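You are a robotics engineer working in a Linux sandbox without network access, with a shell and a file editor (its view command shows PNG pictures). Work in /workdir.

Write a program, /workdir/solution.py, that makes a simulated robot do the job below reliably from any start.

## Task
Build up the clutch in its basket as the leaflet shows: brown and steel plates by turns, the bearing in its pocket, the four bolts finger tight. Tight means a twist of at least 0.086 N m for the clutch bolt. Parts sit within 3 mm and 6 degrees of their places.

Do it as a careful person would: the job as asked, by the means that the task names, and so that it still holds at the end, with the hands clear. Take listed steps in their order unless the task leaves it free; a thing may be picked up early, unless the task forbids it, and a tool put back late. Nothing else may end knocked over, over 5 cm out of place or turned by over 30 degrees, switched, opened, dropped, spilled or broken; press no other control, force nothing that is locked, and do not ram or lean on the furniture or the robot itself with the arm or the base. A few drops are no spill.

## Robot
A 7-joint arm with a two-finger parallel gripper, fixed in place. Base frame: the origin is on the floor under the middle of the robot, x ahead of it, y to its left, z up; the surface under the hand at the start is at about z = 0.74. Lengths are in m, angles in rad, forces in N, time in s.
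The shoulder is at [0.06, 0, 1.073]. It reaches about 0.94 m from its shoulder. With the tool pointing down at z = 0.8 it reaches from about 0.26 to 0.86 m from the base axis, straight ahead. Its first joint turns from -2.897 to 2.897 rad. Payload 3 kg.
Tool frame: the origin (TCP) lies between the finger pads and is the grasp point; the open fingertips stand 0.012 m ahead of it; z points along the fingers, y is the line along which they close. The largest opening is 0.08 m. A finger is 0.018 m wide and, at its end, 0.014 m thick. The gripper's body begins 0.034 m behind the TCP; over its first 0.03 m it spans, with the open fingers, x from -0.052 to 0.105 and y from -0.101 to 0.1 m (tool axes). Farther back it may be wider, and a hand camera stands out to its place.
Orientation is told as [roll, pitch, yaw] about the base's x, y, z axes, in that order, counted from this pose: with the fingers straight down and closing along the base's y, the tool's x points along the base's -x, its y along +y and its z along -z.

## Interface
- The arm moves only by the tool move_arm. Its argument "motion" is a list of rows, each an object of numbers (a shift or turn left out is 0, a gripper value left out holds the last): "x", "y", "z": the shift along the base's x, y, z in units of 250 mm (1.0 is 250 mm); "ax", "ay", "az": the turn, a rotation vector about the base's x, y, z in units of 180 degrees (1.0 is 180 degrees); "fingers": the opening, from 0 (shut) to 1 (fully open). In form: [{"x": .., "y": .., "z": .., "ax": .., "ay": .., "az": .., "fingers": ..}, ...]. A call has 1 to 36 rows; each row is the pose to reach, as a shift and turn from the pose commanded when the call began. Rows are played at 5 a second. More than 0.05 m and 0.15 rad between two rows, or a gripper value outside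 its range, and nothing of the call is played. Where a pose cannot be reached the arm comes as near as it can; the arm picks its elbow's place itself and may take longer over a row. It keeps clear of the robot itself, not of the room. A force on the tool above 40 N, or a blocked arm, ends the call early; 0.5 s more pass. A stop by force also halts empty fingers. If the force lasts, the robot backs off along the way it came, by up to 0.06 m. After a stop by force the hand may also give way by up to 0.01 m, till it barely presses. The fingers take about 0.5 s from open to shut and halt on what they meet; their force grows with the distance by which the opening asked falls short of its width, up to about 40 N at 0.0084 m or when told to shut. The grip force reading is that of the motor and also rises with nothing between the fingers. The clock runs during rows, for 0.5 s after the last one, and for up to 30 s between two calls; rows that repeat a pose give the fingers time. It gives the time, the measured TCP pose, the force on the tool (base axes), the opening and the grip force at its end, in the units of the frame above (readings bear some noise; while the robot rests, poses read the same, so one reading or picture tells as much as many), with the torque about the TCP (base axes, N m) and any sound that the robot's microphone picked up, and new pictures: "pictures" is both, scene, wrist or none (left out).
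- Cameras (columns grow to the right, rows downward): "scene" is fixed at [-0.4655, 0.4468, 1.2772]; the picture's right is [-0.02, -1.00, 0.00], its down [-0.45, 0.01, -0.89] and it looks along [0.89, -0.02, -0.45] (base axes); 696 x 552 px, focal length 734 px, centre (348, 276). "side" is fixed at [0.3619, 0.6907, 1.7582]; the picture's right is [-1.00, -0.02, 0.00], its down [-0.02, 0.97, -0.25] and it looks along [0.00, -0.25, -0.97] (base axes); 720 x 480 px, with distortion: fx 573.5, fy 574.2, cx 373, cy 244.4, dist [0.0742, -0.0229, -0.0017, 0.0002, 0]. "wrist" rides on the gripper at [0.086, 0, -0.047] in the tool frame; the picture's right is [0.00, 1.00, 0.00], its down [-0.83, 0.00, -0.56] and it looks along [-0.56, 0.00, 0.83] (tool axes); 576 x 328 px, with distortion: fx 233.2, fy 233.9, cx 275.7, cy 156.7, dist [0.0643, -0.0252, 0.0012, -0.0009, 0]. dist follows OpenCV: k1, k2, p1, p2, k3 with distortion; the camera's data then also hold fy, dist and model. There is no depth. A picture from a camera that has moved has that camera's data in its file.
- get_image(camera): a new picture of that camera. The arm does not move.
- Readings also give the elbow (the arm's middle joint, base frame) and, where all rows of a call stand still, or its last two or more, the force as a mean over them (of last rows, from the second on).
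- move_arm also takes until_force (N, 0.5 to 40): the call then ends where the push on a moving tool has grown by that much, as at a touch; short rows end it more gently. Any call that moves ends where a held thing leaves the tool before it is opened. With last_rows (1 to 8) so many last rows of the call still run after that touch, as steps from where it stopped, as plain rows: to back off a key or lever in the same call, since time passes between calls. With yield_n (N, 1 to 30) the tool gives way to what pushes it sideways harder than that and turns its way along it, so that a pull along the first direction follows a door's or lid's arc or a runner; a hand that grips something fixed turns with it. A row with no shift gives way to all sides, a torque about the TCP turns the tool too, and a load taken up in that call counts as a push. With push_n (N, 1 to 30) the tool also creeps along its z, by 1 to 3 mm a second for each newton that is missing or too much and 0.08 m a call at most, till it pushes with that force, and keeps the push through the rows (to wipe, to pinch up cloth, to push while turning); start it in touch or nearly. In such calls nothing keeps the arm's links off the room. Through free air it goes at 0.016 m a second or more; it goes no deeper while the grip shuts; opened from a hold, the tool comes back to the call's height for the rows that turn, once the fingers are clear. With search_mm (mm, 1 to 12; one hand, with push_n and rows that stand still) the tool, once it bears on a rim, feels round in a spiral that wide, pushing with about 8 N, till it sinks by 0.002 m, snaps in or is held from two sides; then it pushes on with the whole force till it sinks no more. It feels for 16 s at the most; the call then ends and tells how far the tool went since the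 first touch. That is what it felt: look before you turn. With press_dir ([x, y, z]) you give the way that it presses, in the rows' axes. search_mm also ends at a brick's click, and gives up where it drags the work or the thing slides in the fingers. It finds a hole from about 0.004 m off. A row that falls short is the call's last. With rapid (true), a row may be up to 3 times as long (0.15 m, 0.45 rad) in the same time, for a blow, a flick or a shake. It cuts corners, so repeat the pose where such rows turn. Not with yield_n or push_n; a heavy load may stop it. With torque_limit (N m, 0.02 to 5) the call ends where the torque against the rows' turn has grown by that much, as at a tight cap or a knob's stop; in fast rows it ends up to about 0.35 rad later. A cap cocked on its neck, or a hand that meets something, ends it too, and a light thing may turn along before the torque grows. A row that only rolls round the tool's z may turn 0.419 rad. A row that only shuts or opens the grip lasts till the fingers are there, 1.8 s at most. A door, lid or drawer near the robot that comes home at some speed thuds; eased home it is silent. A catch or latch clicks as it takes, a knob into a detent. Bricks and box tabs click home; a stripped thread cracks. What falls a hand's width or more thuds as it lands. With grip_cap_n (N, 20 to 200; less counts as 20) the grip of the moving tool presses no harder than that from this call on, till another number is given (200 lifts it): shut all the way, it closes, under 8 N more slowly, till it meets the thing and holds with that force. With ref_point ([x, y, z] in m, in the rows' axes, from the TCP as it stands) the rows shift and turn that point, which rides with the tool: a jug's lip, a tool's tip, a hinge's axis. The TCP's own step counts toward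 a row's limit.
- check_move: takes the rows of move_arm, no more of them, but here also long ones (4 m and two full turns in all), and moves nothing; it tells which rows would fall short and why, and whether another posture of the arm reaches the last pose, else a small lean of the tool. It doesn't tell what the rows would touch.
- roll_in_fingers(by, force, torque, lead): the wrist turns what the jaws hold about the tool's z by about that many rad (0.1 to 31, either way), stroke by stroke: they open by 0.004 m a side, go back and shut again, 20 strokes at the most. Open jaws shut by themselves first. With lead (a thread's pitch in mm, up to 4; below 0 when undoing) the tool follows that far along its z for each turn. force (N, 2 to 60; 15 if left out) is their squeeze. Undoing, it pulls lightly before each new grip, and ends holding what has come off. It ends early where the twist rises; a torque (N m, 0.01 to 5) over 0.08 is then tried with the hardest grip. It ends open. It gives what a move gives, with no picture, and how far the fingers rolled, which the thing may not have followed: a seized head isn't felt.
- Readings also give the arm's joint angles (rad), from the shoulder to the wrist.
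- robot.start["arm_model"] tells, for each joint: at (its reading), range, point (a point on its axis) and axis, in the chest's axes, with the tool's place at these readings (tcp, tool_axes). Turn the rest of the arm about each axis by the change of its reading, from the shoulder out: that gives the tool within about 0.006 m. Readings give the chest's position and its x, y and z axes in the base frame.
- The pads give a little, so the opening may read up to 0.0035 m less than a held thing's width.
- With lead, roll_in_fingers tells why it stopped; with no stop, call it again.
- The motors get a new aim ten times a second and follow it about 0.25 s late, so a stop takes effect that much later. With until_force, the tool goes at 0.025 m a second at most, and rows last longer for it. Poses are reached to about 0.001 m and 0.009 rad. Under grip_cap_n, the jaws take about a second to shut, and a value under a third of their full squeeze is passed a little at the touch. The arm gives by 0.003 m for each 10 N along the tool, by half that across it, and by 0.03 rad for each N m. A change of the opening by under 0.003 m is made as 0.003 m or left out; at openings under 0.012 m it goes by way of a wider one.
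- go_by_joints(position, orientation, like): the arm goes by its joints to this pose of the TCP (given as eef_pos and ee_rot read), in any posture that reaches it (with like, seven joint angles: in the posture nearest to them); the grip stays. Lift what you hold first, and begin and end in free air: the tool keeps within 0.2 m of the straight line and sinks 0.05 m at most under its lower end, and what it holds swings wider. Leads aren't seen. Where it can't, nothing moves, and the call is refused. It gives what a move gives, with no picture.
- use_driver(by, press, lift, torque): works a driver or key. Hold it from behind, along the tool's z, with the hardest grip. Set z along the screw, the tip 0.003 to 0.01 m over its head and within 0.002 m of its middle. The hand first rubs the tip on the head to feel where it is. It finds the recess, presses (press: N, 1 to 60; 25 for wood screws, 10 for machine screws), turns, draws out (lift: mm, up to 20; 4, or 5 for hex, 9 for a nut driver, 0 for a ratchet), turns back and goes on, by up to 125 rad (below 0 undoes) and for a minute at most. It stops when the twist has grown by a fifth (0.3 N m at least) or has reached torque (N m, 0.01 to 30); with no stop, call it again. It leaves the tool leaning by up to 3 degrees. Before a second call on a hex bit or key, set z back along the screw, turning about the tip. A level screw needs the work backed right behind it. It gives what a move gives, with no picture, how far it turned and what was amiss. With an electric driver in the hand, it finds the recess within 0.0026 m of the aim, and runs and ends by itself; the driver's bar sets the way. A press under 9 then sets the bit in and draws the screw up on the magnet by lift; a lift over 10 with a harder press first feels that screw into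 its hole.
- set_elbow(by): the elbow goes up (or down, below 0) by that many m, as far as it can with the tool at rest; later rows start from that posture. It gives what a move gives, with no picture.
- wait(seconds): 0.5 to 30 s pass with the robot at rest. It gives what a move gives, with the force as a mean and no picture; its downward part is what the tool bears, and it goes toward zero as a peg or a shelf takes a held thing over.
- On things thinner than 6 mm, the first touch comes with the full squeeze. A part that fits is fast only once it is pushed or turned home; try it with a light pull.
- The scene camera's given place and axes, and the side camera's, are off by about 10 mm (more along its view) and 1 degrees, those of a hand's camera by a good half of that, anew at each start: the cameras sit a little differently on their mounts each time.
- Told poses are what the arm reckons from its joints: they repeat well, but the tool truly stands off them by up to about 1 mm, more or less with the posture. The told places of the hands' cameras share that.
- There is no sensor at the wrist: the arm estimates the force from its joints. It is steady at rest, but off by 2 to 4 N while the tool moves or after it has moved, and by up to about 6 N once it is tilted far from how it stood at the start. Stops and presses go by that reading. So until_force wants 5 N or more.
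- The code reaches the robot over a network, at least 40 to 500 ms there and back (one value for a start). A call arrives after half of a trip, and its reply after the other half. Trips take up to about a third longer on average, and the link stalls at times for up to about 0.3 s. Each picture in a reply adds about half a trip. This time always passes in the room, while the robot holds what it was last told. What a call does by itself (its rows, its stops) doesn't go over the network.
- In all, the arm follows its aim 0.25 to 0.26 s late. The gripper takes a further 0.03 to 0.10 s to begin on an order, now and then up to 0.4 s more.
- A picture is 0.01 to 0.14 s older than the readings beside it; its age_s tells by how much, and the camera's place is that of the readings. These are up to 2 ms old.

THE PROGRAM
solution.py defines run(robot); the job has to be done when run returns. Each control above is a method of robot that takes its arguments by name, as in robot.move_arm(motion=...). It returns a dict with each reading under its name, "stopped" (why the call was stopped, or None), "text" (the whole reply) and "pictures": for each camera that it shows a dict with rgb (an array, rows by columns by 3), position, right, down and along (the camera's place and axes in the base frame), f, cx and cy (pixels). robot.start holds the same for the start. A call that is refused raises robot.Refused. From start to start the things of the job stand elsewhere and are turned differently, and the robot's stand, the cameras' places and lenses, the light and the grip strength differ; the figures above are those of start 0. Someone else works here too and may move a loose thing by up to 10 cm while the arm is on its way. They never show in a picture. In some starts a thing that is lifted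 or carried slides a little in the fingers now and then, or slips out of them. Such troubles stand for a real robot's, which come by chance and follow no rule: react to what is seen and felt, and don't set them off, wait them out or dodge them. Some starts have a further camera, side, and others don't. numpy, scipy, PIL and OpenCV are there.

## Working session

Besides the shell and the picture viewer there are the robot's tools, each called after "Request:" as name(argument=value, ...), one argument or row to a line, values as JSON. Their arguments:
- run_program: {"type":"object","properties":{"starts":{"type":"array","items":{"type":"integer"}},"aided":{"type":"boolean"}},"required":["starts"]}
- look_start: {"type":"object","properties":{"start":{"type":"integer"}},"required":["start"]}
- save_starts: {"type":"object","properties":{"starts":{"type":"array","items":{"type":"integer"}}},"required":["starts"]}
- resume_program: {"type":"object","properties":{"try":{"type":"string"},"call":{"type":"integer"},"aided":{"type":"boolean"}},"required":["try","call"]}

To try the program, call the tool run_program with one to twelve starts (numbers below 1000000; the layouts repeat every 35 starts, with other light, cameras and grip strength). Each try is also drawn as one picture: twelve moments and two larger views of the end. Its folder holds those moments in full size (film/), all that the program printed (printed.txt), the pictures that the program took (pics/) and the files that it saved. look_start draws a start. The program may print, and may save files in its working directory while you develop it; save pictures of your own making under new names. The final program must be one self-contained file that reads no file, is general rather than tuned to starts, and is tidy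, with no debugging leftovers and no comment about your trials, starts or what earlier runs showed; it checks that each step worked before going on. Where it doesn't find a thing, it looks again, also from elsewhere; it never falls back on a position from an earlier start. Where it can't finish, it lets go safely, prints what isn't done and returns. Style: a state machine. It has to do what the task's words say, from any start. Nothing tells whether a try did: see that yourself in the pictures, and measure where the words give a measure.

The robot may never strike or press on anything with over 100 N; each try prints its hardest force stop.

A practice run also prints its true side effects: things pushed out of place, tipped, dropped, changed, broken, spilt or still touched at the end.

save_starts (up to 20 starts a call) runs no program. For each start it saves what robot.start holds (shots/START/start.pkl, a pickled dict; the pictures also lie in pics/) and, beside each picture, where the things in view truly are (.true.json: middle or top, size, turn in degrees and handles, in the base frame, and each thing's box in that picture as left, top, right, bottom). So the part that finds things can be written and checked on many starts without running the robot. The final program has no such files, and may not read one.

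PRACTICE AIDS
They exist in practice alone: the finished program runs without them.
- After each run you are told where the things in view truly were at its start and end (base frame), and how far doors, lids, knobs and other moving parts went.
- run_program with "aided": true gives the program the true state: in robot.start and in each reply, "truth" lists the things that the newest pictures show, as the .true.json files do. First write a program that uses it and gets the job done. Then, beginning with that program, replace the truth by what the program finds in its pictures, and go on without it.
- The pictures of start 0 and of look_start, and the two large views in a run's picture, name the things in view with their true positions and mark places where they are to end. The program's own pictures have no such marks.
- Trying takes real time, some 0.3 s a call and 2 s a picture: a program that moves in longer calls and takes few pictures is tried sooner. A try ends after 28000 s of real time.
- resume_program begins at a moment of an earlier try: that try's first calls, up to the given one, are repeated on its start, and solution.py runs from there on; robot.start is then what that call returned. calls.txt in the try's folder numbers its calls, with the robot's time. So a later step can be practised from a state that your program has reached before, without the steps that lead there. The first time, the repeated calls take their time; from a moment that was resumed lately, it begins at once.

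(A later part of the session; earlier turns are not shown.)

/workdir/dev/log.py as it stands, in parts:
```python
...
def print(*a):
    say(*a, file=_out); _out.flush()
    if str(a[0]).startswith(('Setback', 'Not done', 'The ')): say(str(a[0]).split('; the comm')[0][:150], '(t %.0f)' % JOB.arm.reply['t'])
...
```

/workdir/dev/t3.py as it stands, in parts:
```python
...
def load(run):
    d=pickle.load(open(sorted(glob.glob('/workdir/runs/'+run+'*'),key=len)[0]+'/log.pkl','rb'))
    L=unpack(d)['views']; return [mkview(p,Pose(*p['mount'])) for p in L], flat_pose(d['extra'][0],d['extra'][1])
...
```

Request:
run_program(
  starts=[26,17,31,32,34,16],
  aided=true,
)

```text
start 26: the program ran to its end; ended at 342 s after 205 calls; force stops 0; side effects: none; picture: runs/030_start26/film.png
truly, at the start (base frame, m): friction plate middle [0.262, 0.456, 0.752], turned -46.0 degrees; steel plate middle [0.399, 0.283, 0.751], turned -50.0 degrees; friction plate middle [0.088, 0.603, 0.752], turned -45.0 degrees; steel plate middle [0.497, 0.375, 0.751], turned -45.0 degrees; friction plate middle [0.187, 0.698, 0.752], turned -46.0 degrees; steel plate middle [0.595, 0.445, 0.751], turned -43.0 degrees; friction plate middle [0.326, 0.754, 0.747], turned -43.0 degrees; pressure plate middle [0.471, 0.618, 0.749], turned 139.0 degrees; clutch spring middle [0.354, 0.345, 0.752], turned -46.0 degrees; clutch spring middle [0.551, 0.571, 0.752], turned -138.0 degrees; clutch spring middle [0.265, 0.622, 0.752], turned -97.0 degrees; clutch spring middle [0.338, 0.649, 0.752], turned 12.0 degrees; lifter plate middle [0.168, 0.524, 0.753], turned -65.0 degrees; release bearing middle [0.297, 0.338, 0.745], turned 139.0 degrees; clutch bolt middle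 [0.331, 0.406, 0.748], turned 62.0 degrees; clutch bolt middle [0.383, 0.384, 0.748], turned -28.0 degrees
truly, at the end (base frame, m): friction plate middle [0.35, 0.552, 0.767], turned 0.0 degrees; steel plate middle [0.35, 0.552, 0.77], turned 0.0 degrees; friction plate middle [0.35, 0.552, 0.772], turned -45.0 degrees; steel plate middle [0.35, 0.552, 0.775], turned -45.0 degrees; friction plate middle [0.349, 0.552, 0.778], turned -45.0 degrees; steel plate middle [0.35, 0.552, 0.78], turned 0.0 degrees; friction plate middle [0.349, 0.553, 0.783], turned -45.0 degrees; pressure plate middle [0.471, 0.618, 0.749], turned 139.0 degrees; clutch spring middle [0.354, 0.345, 0.752], turned -46.0 degrees; clutch spring middle [0.551, 0.571, 0.752], turned -138.0 degrees; clutch spring middle [0.265, 0.622, 0.752], turned -97.0 degrees; clutch spring middle [0.338, 0.649, 0.752], turned 12.0 degrees; lifter plate middle [0.168, 0.524, 0.753], turned -65.0 degrees; release bearing middle [0.297, 0.338, 0.745], turned 139.0 degrees; clutch bolt middle [0.331, 0.406, 0.748], turned 62.0 degrees; clutch bolt middle [0.383, 0.384, 0.748], turned -28.0 degrees
The clutch is built up and its bolts are tight. (t 342)

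start 17: the program ran to its end; ended at 2485 s after 1337 calls; force stops 4, the hardest at 40 N; side effects: none; picture: runs/030_start17/film.png
truly, at the start (base frame, m): friction plate middle [0.235, 0.365, 0.752], turned -37.0 degrees; steel plate middle [0.373, 0.215, 0.747], turned -38.0 degrees; friction plate middle [0.09, 0.535, 0.752], turned -45.0 degrees; steel plate middle [0.499, 0.313, 0.751], turned -43.0 degrees; friction plate middle [0.184, 0.629, 0.752], turned -45.0 degrees; steel plate middle [0.615, 0.418, 0.749], turned -44.0 degrees; friction plate middle [0.278, 0.723, 0.752], turned -45.0 degrees; pressure plate middle [0.467, 0.594, 0.749], turned -47.0 degrees; clutch spring middle [0.376, 0.616, 0.752], turned -70.0 degrees; clutch spring middle [0.232, 0.507, 0.752], turned -138.0 degrees; clutch spring middle [0.399, 0.708, 0.752], turned -45.0 degrees; clutch spring middle [0.425, 0.675, 0.752], turned -55.0 degrees; lifter plate middle [0.15, 0.445, 0.752], turned -57.0 degrees; release bearing middle [0.335, 0.323, 0.745], turned -107.0 degrees; clutch bolt middle [0.36, 0.384, 0.748], turned 55.0 degrees; clutch bolt middle [0.409, 0.418, 0.748], turned 96.0 degrees
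truly, at the end (base frame, m): friction plate middle [0.35, 0.482, 0.767], turned -180.0 degrees; steel plate middle [0.316, 0.544, 0.768], turned -59.0 degrees; friction plate middle [0.35, 0.481, 0.773], turned -45.0 degrees; steel plate middle [0.35, 0.481, 0.77], turned 0.0 degrees; friction plate middle [0.35, 0.481, 0.778], turned -45.0 degrees; steel plate middle [0.35, 0.481, 0.775], turned -45.0 degrees; friction plate middle [0.278, 0.723, 0.752], turned -45.0 degrees; pressure plate middle [0.467, 0.594, 0.749], turned -47.0 degrees; clutch spring middle [0.376, 0.616, 0.752], turned -70.0 degrees; clutch spring middle [0.22, 0.49, 0.752], turned -124.0 degrees; clutch spring middle [0.399, 0.708, 0.752], turned -45.0 degrees; clutch spring middle [0.425, 0.675, 0.752], turned -55.0 degrees; lifter plate middle [0.15, 0.445, 0.752], turned -57.0 degrees; release bearing middle [0.335, 0.323, 0.745], turned -107.0 degrees; clutch bolt middle [0.36, 0.384, 0.748], turned 55.0 degrees; clutch bolt middle [0.409, 0.418, 0.748], turned 96.0 degrees
Setback: the fingers missed the steel plate (t 235)
Setback: the fingers missed the steel plate (t 332)
Setback: the fingers missed the steel plate (t 420)
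Setback: the fingers missed the steel plate (t 511)
Setback: the fingers missed the steel plate (t 606)
Setback: the fingers missed the steel plate (t 695)
Setback: the fingers missed the steel plate (t 784)
Setback: the fingers missed the steel plate (t 870)
Setback: the fingers missed the steel plate (t 958)
Setback: the fingers missed the steel plate (t 1047)
Setback: no steel plate is in sight (t 1327)
Setback: the steel plate is not where it was (t 1444)
Setback: no steel plate is in sight (t 1544)
Setback: no steel plate is in sight (t 1635)
Setback: no steel plate is in sight (t 1730)
Setback: no steel plate is in sight (t 1824)
Setback: no steel plate is in sight (t 1916)
Setback: no steel plate is in sight (t 2009)
Setback: no steel plate is in sight (t 2102)
Setback: no steel plate is in sight (t 2197)
Setback: no steel plate is in sight (t 2290)
Setback: no steel plate is in sight (t 2384)
Setback: no steel plate is in sight (t 2478)
Not done: (t 2485)

start 31: the program ran to its end; ended at 1021 s after 715 calls; force stops 8, the hardest at 60 N; side effects: none; picture: runs/030_start31/film.png
truly, at the start (base frame, m): friction plate middle [0.281, 0.413, 0.752], turned -45.0 degrees; steel plate middle [0.459, 0.217, 0.749], turned -30.0 degrees; friction plate middle [0.125, 0.571, 0.752], turned -45.0 degrees; steel plate middle [0.526, 0.336, 0.751], turned -44.0 degrees; friction plate middle [0.219, 0.665, 0.752], turned -45.0 degrees; steel plate middle [0.657, 0.478, 0.748], turned -37.0 degrees; friction plate middle [0.309, 0.758, 0.752], turned -45.0 degrees; pressure plate middle [0.398, 0.654, 0.749], turned -159.0 degrees; clutch spring middle [0.498, 0.557, 0.752], turned -83.0 degrees; clutch spring middle [0.487,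 0.62, 0.752], turned -8.0 degrees; clutch spring middle [0.461, 0.734, 0.752], turned 25.0 degrees; clutch spring middle [0.307, 0.596, 0.752], turned 87.0 degrees; lifter plate middle [0.173, 0.469, 0.75], turned -53.0 degrees; release bearing middle [0.342, 0.225, 0.745], turned 173.0 degrees; clutch bolt middle [0.385, 0.425, 0.748], turned -134.0 degrees; clutch bolt middle [0.478, 0.4, 0.748], turned -82.0 degrees
truly, at the end (base frame, m): friction plate middle [0.385, 0.517, 0.768], turned 0.0 degrees; steel plate middle [0.493, 0.197, 0.741], turned -31.0 degrees; friction plate middle [0.125, 0.571, 0.752], turned -45.0 degrees; steel plate middle [0.37, 0.306, 0.741], turned -57.0 degrees; friction plate middle [0.219, 0.665, 0.752], turned -45.0 degrees; steel plate middle [0.657, 0.478, 0.748], turned -37.0 degrees; friction plate middle [0.309, 0.758, 0.752], turned -45.0 degrees; pressure plate middle [0.398, 0.654, 0.749], turned -159.0 degrees; clutch spring middle [0.498, 0.557, 0.752], turned -83.0 degrees; clutch spring middle [0.487, 0.62, 0.752], turned -8.0 degrees; clutch spring middle [0.461, 0.734, 0.752], turned 25.0 degrees; clutch spring middle [0.307, 0.596, 0.752], turned 87.0 degrees; lifter plate middle [0.173, 0.469, 0.75], turned -53.0 degrees; release bearing middle [0.342, 0.225, 0.745], turned 173.0 degrees; clutch bolt middle [0.385, 0.425, 0.748], turned -134.0 degrees; clutch bolt middle [0.478, 0.4, 0.748], turned -82.0 degrees
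Setback: the fingers missed the steel plate (t 144)
Setback: the fingers missed the steel plate (t 200)
Setback: the fingers missed the steel plate (t 269)
Setback: the fingers missed the steel plate (t 337)
Setback: the fingers missed the steel plate (t 406)
Setback: the fingers missed the steel plate (t 475)
Setback: the fingers missed the steel plate (t 581)
Setback: the fingers missed the steel plate (t 675)
Setback: the fingers missed the steel plate (t 742)
Setback: the fingers missed the steel plate (t 811)
Setback: the fingers missed the steel plate (t 878)
Setback: the fingers missed the steel plate (t 949)
Setback: the fingers missed the steel plate (t 1018)
Not done: (t 1021)

start 32: the program ran to its end; ended at 561 s after 286 calls; force stops 1, the hardest at 73 N; side effects: none; picture: runs/030_start32/film.png
truly, at the start (base frame, m): friction plate middle [0.314, 0.381, 0.752], turned -51.0 degrees; steel plate middle [0.476, 0.217, 0.751], turned -45.0 degrees; friction plate middle [0.148, 0.522, 0.752], turned -45.0 degrees; steel plate middle [0.555, 0.295, 0.751], turned -38.0 degrees; friction plate middle [0.299, 0.595, 0.748], turned -42.0 degrees; steel plate middle [0.681, 0.389, 0.747], turned -48.0 degrees; friction plate middle [0.376, 0.725, 0.749], turned -46.0 degrees; pressure plate middle [0.464, 0.621, 0.749], turned -36.0 degrees; clutch spring middle [0.479, 0.334, 0.752], turned 3.0 degrees; clutch spring middle [0.426, 0.271, 0.752], turned 131.0 degrees; clutch spring middle [0.617, 0.54, 0.752], turned -82.0 degrees; clutch spring middle [0.339, 0.513, 0.752], turned -180.0 degrees; lifter plate middle [0.227, 0.442, 0.753], turned -31.0 degrees; release bearing middle [0.369, 0.303, 0.745], turned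 125.0 degrees; clutch bolt middle [0.407, 0.346, 0.748], turned -141.0 degrees; clutch bolt middle [0.497, 0.418, 0.748], turned -167.0 degrees
truly, at the end (base frame, m): friction plate middle [0.421, 0.481, 0.767], turned 0.0 degrees; steel plate middle [0.421, 0.482, 0.77], turned 45.0 degrees; friction plate middle [0.421, 0.482, 0.772], turned -45.0 degrees; steel plate middle [0.421, 0.482, 0.775], turned 46.0 degrees; friction plate middle [0.42, 0.482, 0.778], turned 0.0 degrees; steel plate middle [0.421, 0.482, 0.78], turned 45.0 degrees; friction plate middle [0.421, 0.482, 0.783], turned 45.0 degrees; pressure plate middle [0.464, 0.621, 0.749], turned -36.0 degrees; clutch spring middle [0.479, 0.334, 0.752], turned 3.0 degrees; clutch spring middle [0.426, 0.271, 0.752], turned 131.0 degrees; clutch spring middle [0.617, 0.54, 0.752], turned -82.0 degrees; clutch spring middle [0.339, 0.513, 0.752], turned -180.0 degrees; lifter plate middle [0.227, 0.442, 0.753], turned -31.0 degrees; release bearing middle [0.369, 0.303, 0.745], turned 125.0 degrees; clutch bolt middle [0.407, 0.346, 0.748], turned -141.0 degrees; clutch bolt middle [0.497, 0.418, 0.748], turned -167.0 degrees
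Setback: the fingers missed the steel plate (t 127)
Setback: the fingers missed the steel plate (t 288)
The clutch is built up and its bolts are tight. (t 560)

start 34: the program ran to its end; ended at 1047 s after 523 calls; force stops 3, the hardest at 65 N; side effects: none; picture: runs/030_start34/film.png
truly, at the start (base frame, m): friction plate middle [0.439, 0.331, 0.752], turned -88.0 degrees; steel plate middle [0.428, 0.112, 0.751], turned -87.0 degrees; friction plate middle [0.443, 0.551, 0.752], turned -92.0 degrees; steel plate middle [0.565, 0.117, 0.751], turned -90.0 degrees; friction plate middle [0.575, 0.565, 0.752], turned -90.0 degrees; steel plate middle [0.72, 0.147, 0.747], turned -89.0 degrees; friction plate middle [0.708, 0.565, 0.752], turned -90.0 degrees; pressure plate middle [0.73, 0.45, 0.749], turned 177.0 degrees; clutch spring middle [0.388, 0.424, 0.752], turned 88.0 degrees; clutch spring middle [0.542, 0.45, 0.752], turned 0.0 degrees; clutch spring middle [0.688, 0.364, 0.752], turned 62.0 degrees; clutch spring middle [0.733, 0.356, 0.752], turned 128.0 degrees; lifter plate middle [0.441, 0.451, 0.753], turned -92.0 degrees; release bearing middle [0.44, 0.237, 0.745], turned 56.0 degrees; clutch bolt middle [0.534, 0.264, 0.748], turned -55.0 degrees; clutch bolt middle [0.577, 0.268, 0.748], turned -17.0 degrees
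truly, at the end (base frame, m): friction plate middle [0.588, 0.343, 0.767], turned -90.0 degrees; steel plate middle [0.588, 0.343, 0.775], turned 1.0 degrees; friction plate middle [0.588, 0.343, 0.772], turned -90.0 degrees; steel plate middle [0.588, 0.343, 0.77], turned -90.0 degrees; friction plate middle [0.589, 0.343, 0.778], turned -90.0 degrees; steel plate middle [0.588, 0.343, 0.78], turned 0.0 degrees; friction plate middle [0.588, 0.343, 0.783], turned -135.0 degrees; pressure plate middle [0.73, 0.45, 0.749], turned 177.0 degrees; clutch spring middle [0.388, 0.424, 0.752], turned 88.0 degrees; clutch spring middle [0.542, 0.45, 0.752], turned 0.0 degrees; clutch spring middle [0.688, 0.364, 0.752], turned 62.0 degrees; clutch spring middle [0.733, 0.356, 0.752], turned 128.0 degrees; lifter plate middle [0.441, 0.451, 0.753], turned -92.0 degrees; release bearing middle [0.44, 0.237, 0.745], turned 56.0 degrees; clutch bolt middle [0.534, 0.264, 0.748], turned -55.0 degrees; clutch bolt middle [0.577, 0.268, 0.748], turned -17.0 degrees
Setback: the fingers missed the steel plate (t 137)
Setback: the fingers missed the steel plate (t 203)
Setback: the fingers missed the steel plate (t 410)
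Setback: the fingers do not get at the steel plate (t 466)
Setback: the fingers missed the steel plate (t 558)
Setback: the fingers missed the steel plate (t 650)
Setback: the fingers missed the brown plate (t 930)
The clutch is built up and its bolts are tight. (t 1047)

start 16: the program ran to its end; ended at 757 s after 434 calls; force stops 1, the hardest at 40 N; side effects: none; picture: runs/030_start16/film.png
truly, at the start (base frame, m): friction plate middle [0.387, 0.448, 0.752], turned -45.0 degrees; steel plate middle [0.531, 0.271, 0.751], turned -48.0 degrees; friction plate middle [0.237, 0.614, 0.752], turned -45.0 degrees; steel plate middle [0.632, 0.373, 0.751], turned -50.0 degrees; friction plate middle [0.325, 0.7, 0.752], turned -45.0 degrees; steel plate middle [0.719, 0.453, 0.751], turned -44.0 degrees; friction plate middle [0.419, 0.794, 0.752], turned -45.0 degrees; pressure plate middle [0.565, 0.661, 0.749], turned -52.0 degrees; clutch spring middle [0.341, 0.593, 0.752], turned -148.0 degrees; clutch spring middle [0.378, 0.563, 0.752], turned 19.0 degrees; clutch spring middle [0.654, 0.608, 0.752], turned -132.0 degrees; clutch spring middle [0.409, 0.598, 0.752], turned 122.0 degrees; lifter plate middle [0.292, 0.51, 0.753], turned -48.0 degrees; release bearing middle [0.499, 0.38, 0.745], turned 62.0 degrees; clutch bolt middle [0.503, 0.44, 0.748], turned 174.0 degrees; clutch bolt middle [0.572, 0.524, 0.748], turned -179.0 degrees
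truly, at the end (base frame, m): friction plate middle [0.492, 0.553, 0.767], turned 0.0 degrees; steel plate middle [0.491, 0.552, 0.77], turned 45.0 degrees; friction plate middle [0.491, 0.552, 0.772], turned -45.0 degrees; steel plate middle [0.492, 0.552, 0.775], turned 0.0 degrees; friction plate middle [0.492, 0.553, 0.778], turned -45.0 degrees; steel plate middle [0.492, 0.552, 0.78], turned 0.0 degrees; friction plate middle [0.492, 0.553, 0.783], turned -45.0 degrees; pressure plate middle [0.565, 0.661, 0.749], turned -52.0 degrees; clutch spring middle [0.341, 0.593, 0.752], turned -148.0 degrees; clutch spring middle [0.378, 0.563, 0.752], turned 19.0 degrees; clutch spring middle [0.654, 0.608, 0.752], turned -132.0 degrees; clutch spring middle [0.409, 0.598, 0.752], turned 122.0 degrees; lifter plate middle [0.292, 0.51, 0.753], turned -48.0 degrees; release bearing middle [0.499, 0.38, 0.745], turned 62.0 degrees; clutch bolt middle [0.503, 0.44, 0.748], turned 174.0 degrees; clutch bolt middle [0.572, 0.524, 0.748], turned -179.0 degrees
Setback: the fingers missed the steel plate (t 115)
Setback: the fingers missed the steel plate (t 265)
Setback: the fingers missed the steel plate (t 409)
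Setback: the fingers missed the steel plate (t 464)
Setback: the fingers missed the steel plate (t 539)
The clutch is built up and its bolts are tight. (t 757)
```

```bash
cd /workdir/dev; cat > pr.py <<'EOF'
import re,sys,glob,pickle,numpy as np
for r in sorted(glob.glob('/workdir/runs/%s_*'%sys.argv[1])):
    L=open(r+'/log.txt').read().split('\n'); print(r[-11:]); bz=pickle.load(open(r+'/log.pkl','rb'))['extra'][0][2]*1e3
    n=0
    for i,l in enumerate(L):
        if l.startswith('pick t'):
            m=[x for x in L[:i] if 'measure' in x or 'stray' in x][-1]
            blk=[]
            for x in L[i+1:]:
                if not x.startswith(' '): end=x; break
                blk.append(x)
            h=[k for k,x in enumerate(blk) if 'hover' in x]
            if not h: continue
            rows=[x for x in blk[h[0]+1:] if '[t' in x]
            k=next((k for k,x in enumerate(rows) if int(re.search(r' n(\d+)',x).group(1))>7),0)
            out=[]
            for x in rows[k:k+2]:
                p=re.search(r'p \[([^\]]*)\] err \[([^\]]*)\] F \[([^\]]*)\] w ([\d.]+)',x)
                out.append('tip %.1f err %s Fz %s w %s'%(float(p.group(1).split()[2])-12-bz,p.group(2).split()[2],p.group(3).split(',')[2],p.group(4)))
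            n+=1
            if n<=int(sys.argv[2]): print('  ',re.sub(' +',' ',m)[9:14],re.sub(' +',' ',m).split('at ')[-1],'|',' | '.join(out),'MISS' if 'Setback' in end else '')
EOF
python3 pr.py 030 13
```

```text
030_start16
   brown [-146.76 0.53 13.08] tilt 0.1 | tip 10.8 err 1.9 Fz  1.0 w 30.9 | tip 10.8 err 0. Fz  0.7 w 42.3 
   steel [-171.61 -226.71 12.05] tilt 0.1 | tip 10.6 err 1.8 Fz  0.1 w 25.8 | tip 12.7 err 2.1 Fz  5.0 w 49.8 MISS
   steel [-168.61 -228.53 11.92] tilt 0.1 | tip 10.7 err 2.5 Fz  2.6 w 25.8 | tip 10.7 err 0. Fz  1.7 w 35.7 
   brown [-135.72 224.29 12.96] tilt 0.3 | tip 8.2 err 0. Fz  0.2 w 30.9 | tip 8.3 err 0.1 Fz  0.2 w 42.3 
   steel [ -27.86 -225.71 12. ] tilt 0.1 | tip 10.6 err 1.8 Fz  5.6 w 25.5 | tip 12.5 err 3.7 Fz  3.3 w 49.8 MISS
   steel [ -5.85 -251.47 12.13] tilt 0.1 | tip 9.3 err 0.5 Fz  1.6 w 25.8 | tip 9.4 err 0.6 Fz  1.9 w 35.7 
   brown [-12.1 221.95 12.76] tilt 0.2 | tip 8.8 err 0.3 Fz  1.6 w 31.2 | tip 8.2 err -0.3 Fz  1.6 w 42.3 
   steel [ 89.74 -231.57 12.19] tilt 0.2 | tip 11.9 err 1.7 Fz  4.1 w 26.1 | tip 13.6 err 3.4 Fz  4.0 w 50.4 MISS
   steel [ 92.04 -232.47 12.16] tilt 0.2 | tip 12.0 err 2.1 Fz  1.5 w 26.1 | tip 13.9 err 1.9 Fz  2.9 w 50.1 MISS
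   steel [ 93.44 -232.09 12.14] tilt 0.2 | tip 11.3 err 1.3 Fz  3.6 w 25.8 | tip 12.2 err 2.2 Fz  -0.8 w 44.7 MISS
   steel [ 118.57 -205.67 9.08] tilt 9.0 | tip 8.0 err 0.3 Fz  -0.2 w 26.1 | tip 8.0 err 0.3 Fz  -0.2 w 35.7 
   steel [ -5.7 -252.23 12.17] tilt 0.1 | tip 8.2 err -0.3 Fz  1.1 w 26.1 | tip 8.3 err -0.2 Fz  1.5 w 35.7 
   brown [120.85 221.81 13.44] tilt 0.3 | tip 13.2 err 1.2 Fz  1.2 w 31.2 | tip 13.3 err 1.3 Fz  2.5 w 43.2 
030_start17
   brown [-163.49 -0.85 12.81] tilt 0.2 | tip 10.6 err 2.6 Fz  0.7 w 31.3 | tip 10.7 err 0.1 Fz  0.7 w 42.8 
   brown [ 54.07 125.94 3.48] tilt 0.3 | tip 0.7 err 1.8 Fz  3.6 w 31.3 | tip 0.8 err 1.9 Fz  -0.7 w 42.5 
   steel [-172.2 -204.67 7.83] tilt 7.5 | tip 4.3 err 0. Fz  -0.7 w 25.6 | tip 4.3 err 0. Fz  -0.5 w 36.0 
   steel [ 53.78 125.68 2.44] tilt 0.2 | tip 0.6 err 2.4 Fz  6.4 w 26.3 | tip 0.8 err 2.6 Fz  0.1 w 50.4 MISS
   steel [ -14. -224.38 12.31] tilt 0.1 | tip 10.6 err 1.5 Fz  4.9 w 26.3 | tip 12.3 err 3.2 Fz  4.8 w 50.4 MISS
   steel [ -34.68 -201.02 12.08] tilt 0.2 | tip 10.5 err 2.4 Fz  1.7 w 26.3 | tip 10.5 err 0. Fz  -0.1 w 50.4 MISS
   steel [ -5.13 -222.6 12.37] tilt 0.3 | tip 10.7 err 2.4 Fz  1.4 w 25.9 | tip 11.2 err 2.9 Fz  0.7 w 36.0 MISS
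   steel [ 13.06 121.05 1.95] tilt 0.2 | tip 0.8 err 2.5 Fz  0.6 w 26.3 | tip 0.8 err 0. Fz  0.2 w 50.4 MISS
   steel [-22.27 114.81 2.34] tilt 0.2 | tip 0.7 err 1.8 Fz  4.3 w 26.3 | tip 0.7 err 1.8 Fz  1.5 w 50.4 MISS
   steel [-48.5 137.54 2.28] tilt 0.1 | tip 0.6 err 1.7 Fz  -0.3 w 26.3 | tip 0.7 err 0.1 Fz  1.3 w 50.4 MISS
   steel [-11.88 118.08 2.7 ] tilt 0.2 | tip 0.6 err 2.1 Fz  5.2 w 25.9 | tip 0.7 err 2.2 Fz  -0.8 w 50.0 MISS
   steel [ 26.2 117.55 2.26] tilt 0.2 | tip 0.4 err 1.1 Fz  3.6 w 25.9 | tip 0.4 err 1.1 Fz  1.4 w 50.0 MISS
   steel [ 60.14 106.94 2.51] tilt 0.1 | tip 0.4 err 1.7 Fz  4.5 w 26.3 | tip 0.5 err 1.8 Fz  0.4 w 50.0 MISS
030_start26
   brown [-129.91 -6.25 12.84] tilt 0.2 | tip 10.2 err 1.4 Fz  4.4 w 30.7 | tip 10.2 err 1.4 Fz  4.6 w 41.8 
   steel [-154.66 -226.29 11.63] tilt 0.3 | tip 10.2 err 2.5 Fz  3.4 w 25.9 | tip 10.2 err 0. Fz  1.5 w 34.7 
   brown [-150.48 220.29 12.85] tilt 0.3 | tip 9.2 err 0.5 Fz  3.0 w 31.0 | tip 9.2 err 0.5 Fz  3.1 w 41.9 
   steel [ -19.76 -229.68 11.57] tilt 0.3 | tip 8.1 err 0.1 Fz  2.2 w 26.1 | tip 8.1 err 0.1 Fz  2.2 w 34.7 
   brown [-13.42 218.43 13.09] tilt 0.4 | tip 9.2 err 0.6 Fz  1.3 w 31.4 | tip 8.8 err 0.2 Fz  0.8 w 41.9 
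   steel [ 98.67 -249.11 12.05] tilt 0.2 | tip 10.5 err 1.8 Fz  5.8 w 25.8 | tip 10.6 err 1.9 Fz  5.7 w 34.6 
   brown [125.32 159.91 8.99] tilt 7.0 | tip 4.8 err 0.1 Fz  2.8 w 31.0 | tip 4.8 err 0.1 Fz  2.7 w 41.8 
030_start31
   brown [-146.95 -0.69 13.36] tilt 0.1 | tip 10.3 err 1.5 Fz  2.4 w 31.0 | tip 10.4 err 0.1 Fz  2.0 w 42.8 
   brown [-137.86 -131.78 2.95] tilt 0.4 | tip 0.3 err 1.2 Fz  3.6 w 31.3 | tip 0.4 err 1.3 Fz  -1.0 w 42.8 
   steel [ -27.55 -228.28 12.02] tilt 0.2 | tip 10.5 err 2.2 Fz  -0.4 w 25.9 | tip 10.5 err 0. Fz  -0.2 w 50.0 MISS
   steel [-159.01 -265.54 9.73] tilt 10.2 | tip 8.1 err 2.6 Fz  -0.5 w 25.9 | tip 8.0 err -0.1 Fz  -2.0 w 49.7 MISS
   steel [ -4.4 -248.78 11.99] tilt 10.1 | tip 9.7 err 1.4 Fz  3.1 w 25.6 | tip 12.5 err 4.2 Fz  -1.4 w 42.5 MISS
   steel [ 25.05 -271.78 9.3 ] tilt 9.4 | tip 7.6 err 2.2 Fz  1.4 w 25.6 | tip 8.0 err 0.4 Fz  0.9 w 49.7 MISS
   steel [ 8.1 -253.1 12.04] tilt 0.2 | tip 10.3 err 1.9 Fz  3.4 w 25.9 | tip 11.4 err 3. Fz  -1.4 w 36.0 MISS
   steel [ 36.58 -278.05 8.65] tilt 8.7 | tip 6.9 err 1.6 Fz  3.6 w 25.9 | tip 8.6 err 3.3 Fz  3.2 w 36.0 MISS
   steel [ 61.58 -287.45 7.4 ] tilt 7.7 | tip 3.8 err -0.2 Fz  1.0 w 26.3 | tip 4.5 err 0.5 Fz  1.8 w 36.4 
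   steel [-138.16 -132.46 2.2 ] tilt 0.2 | tip 0.3 err 2.1 Fz  3.2 w 25.6 | tip 0.3 err 2.1 Fz  0.1 w 49.7 MISS
   steel [-111.21 -153.28 2.3 ] tilt 0.2 | tip 0.3 err 1.2 Fz  3.2 w 26.3 | tip 2.3 err 3.2 Fz  1.1 w 37.1 MISS
   steel [-110.85 -152.46 2.12] tilt 0.1 | tip 0.2 err 1.9 Fz  0.5 w 26.3 | tip 2.4 err 2.2 Fz  6.2 w 39.2 MISS
   steel [-120.76 -150.65 2.14] tilt 0.2 | tip 0.5 err 1.8 Fz  1.6 w 26.3 | tip 0.5 err 0. Fz  0.7 w 50.4 MISS
030_start32
   brown [-146.65 4.36 13.01] tilt 0.2 | tip 10.4 err 1.7 Fz  1.3 w 30.8 | tip 10.4 err 0. Fz  0.6 w 42.1 
   steel [-148.16 -226.1 11.96] tilt 0.0 | tip 10.4 err 2.3 Fz  1.3 w 25.7 | tip 14.2 err 3.8 Fz  1.0 w 42.1 MISS
   steel [-142.7 -227.11 12.06] tilt 0.1 | tip 10.4 err 2. Fz  0.8 w 25.7 | tip 10.5 err 0.1 Fz  -0.6 w 35.1 
   brown [-164.43 221.5 13.13] tilt 0.1 | tip 9.0 err 1. Fz  -0.2 w 30.8 | tip 8.8 err 0.8 Fz  3.3 w 42.1 
   steel [ -37.48 -227.2 12.04] tilt 0.2 | tip 10.7 err 2.2 Fz  1.6 w 25.7 | tip 10.7 err 0. Fz  1.2 w 49.5 MISS
   steel [ -8.42 -248.41 11.97] tilt 10.2 | tip 7.4 err -0.8 Fz  0.5 w 26.5 | tip 7.9 err -0.3 Fz  3.0 w 35.1 
   brown [ -5.62 165.83 9.66] tilt 7.6 | tip 5.4 err 0.6 Fz  -2.1 w 30.8 | tip 5.4 err 0.6 Fz  -1.0 w 41.7 
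   steel [ 118.75 -249.96 8.34] tilt 8.0 | tip 4.0 err -0.6 Fz  1.2 w 26.1 | tip 4.1 err -0.5 Fz  0.4 w 35.1 
   brown [141.3 203.23 10.8 ] tilt 9.0 | tip 8.1 err 0.4 Fz  0.2 w 30.8 | tip 8.0 err 0.3 Fz  0.0 w 42.1 
   brown [ -5.79 165.32 9.53] tilt 7.6 | tip 5.0 err 0. Fz  0.9 w 30.8 | tip 5.2 err 0.2 Fz  0.0 w 41.7 
030_start34
   brown [-149.35 -12.68 12.93] tilt 0.2 | tip 9.9 err 1.4 Fz  0.7 w 30.7 | tip 10.0 err 0.1 Fz  1.4 w 42.9 
   steel [-159.49 -231. 12.25] tilt 0.2 | tip 10.2 err 1.6 Fz  0.8 w 25.5 | tip 11.8 err 1.6 Fz  6.7 w 49.4 MISS
   steel [ -22.68 -226.2 12.12] tilt 0.1 | tip 9.9 err 0.9 Fz  1.6 w 26.3 | tip 13.8 err 3.9 Fz  1.2 w 38.7 MISS
   steel [ -23.3 -226.06 12.25] tilt 0.1 | tip 8.2 err 0.6 Fz  1.2 w 26.1 | tip 8.2 err 0.6 Fz  1.1 w 36.9 
   brown [-144.88 207.41 12.79] tilt 0.3 | tip 9.8 err 1.4 Fz  1.0 w 30.7 | tip 9.9 err 0.1 Fz  0.7 w 42.9 
   steel [-180.14 -209.5 9.57] tilt 9.3 | tip 9.1 err 2.6 Fz  2.9 w 26.0 | tip 9.1 err 0. Fz  1.7 w 50.1 MISS
   steel [-180.28 -209.61 9.31] tilt 9.2 | tip 12.5 err 6.6 Fz  0.4 w 25.7 MISS
   steel [-180.21 -209.53 9.35] tilt 9.1 | tip 9.3 err 3.4 Fz  0.3 w 26.4 | tip 9.2 err -0.1 Fz  0.5 w 50.4 MISS
   steel [-180.11 -209.62 9.54] tilt 9.2 | tip 9.7 err 0.8 Fz  1.1 w 26.4 | tip 9.5 err 0.6 Fz  0.4 w 36.4 MISS
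   steel [-213.56 -210.82 6.73] tilt 9.2 | tip 4.1 err 0.6 Fz  -0.1 w 26.5 | tip 3.2 err -0.3 Fz  -0.3 w 36.9 
   brown [-13.07 221.83 13.07] tilt 0.0 | tip 8.1 err -0.2 Fz  0.5 w 31.2 | tip 8.1 err -0.2 Fz  0.5 w 43.2 
   steel [ 132.42 -195.99 8.38] tilt 7.9 | tip 4.3 err -0.3 Fz  -1.1 w 26.1 | tip 4.4 err -0.2 Fz  -0.9 w 36.9 
   brown [119.82 222.3 13.28] tilt 0.2 | tip 11.3 err -0.4 Fz  -0.3 w 30.6 | tip 15.2 err 3.5 Fz  4.6 w 49.7 MISS
```

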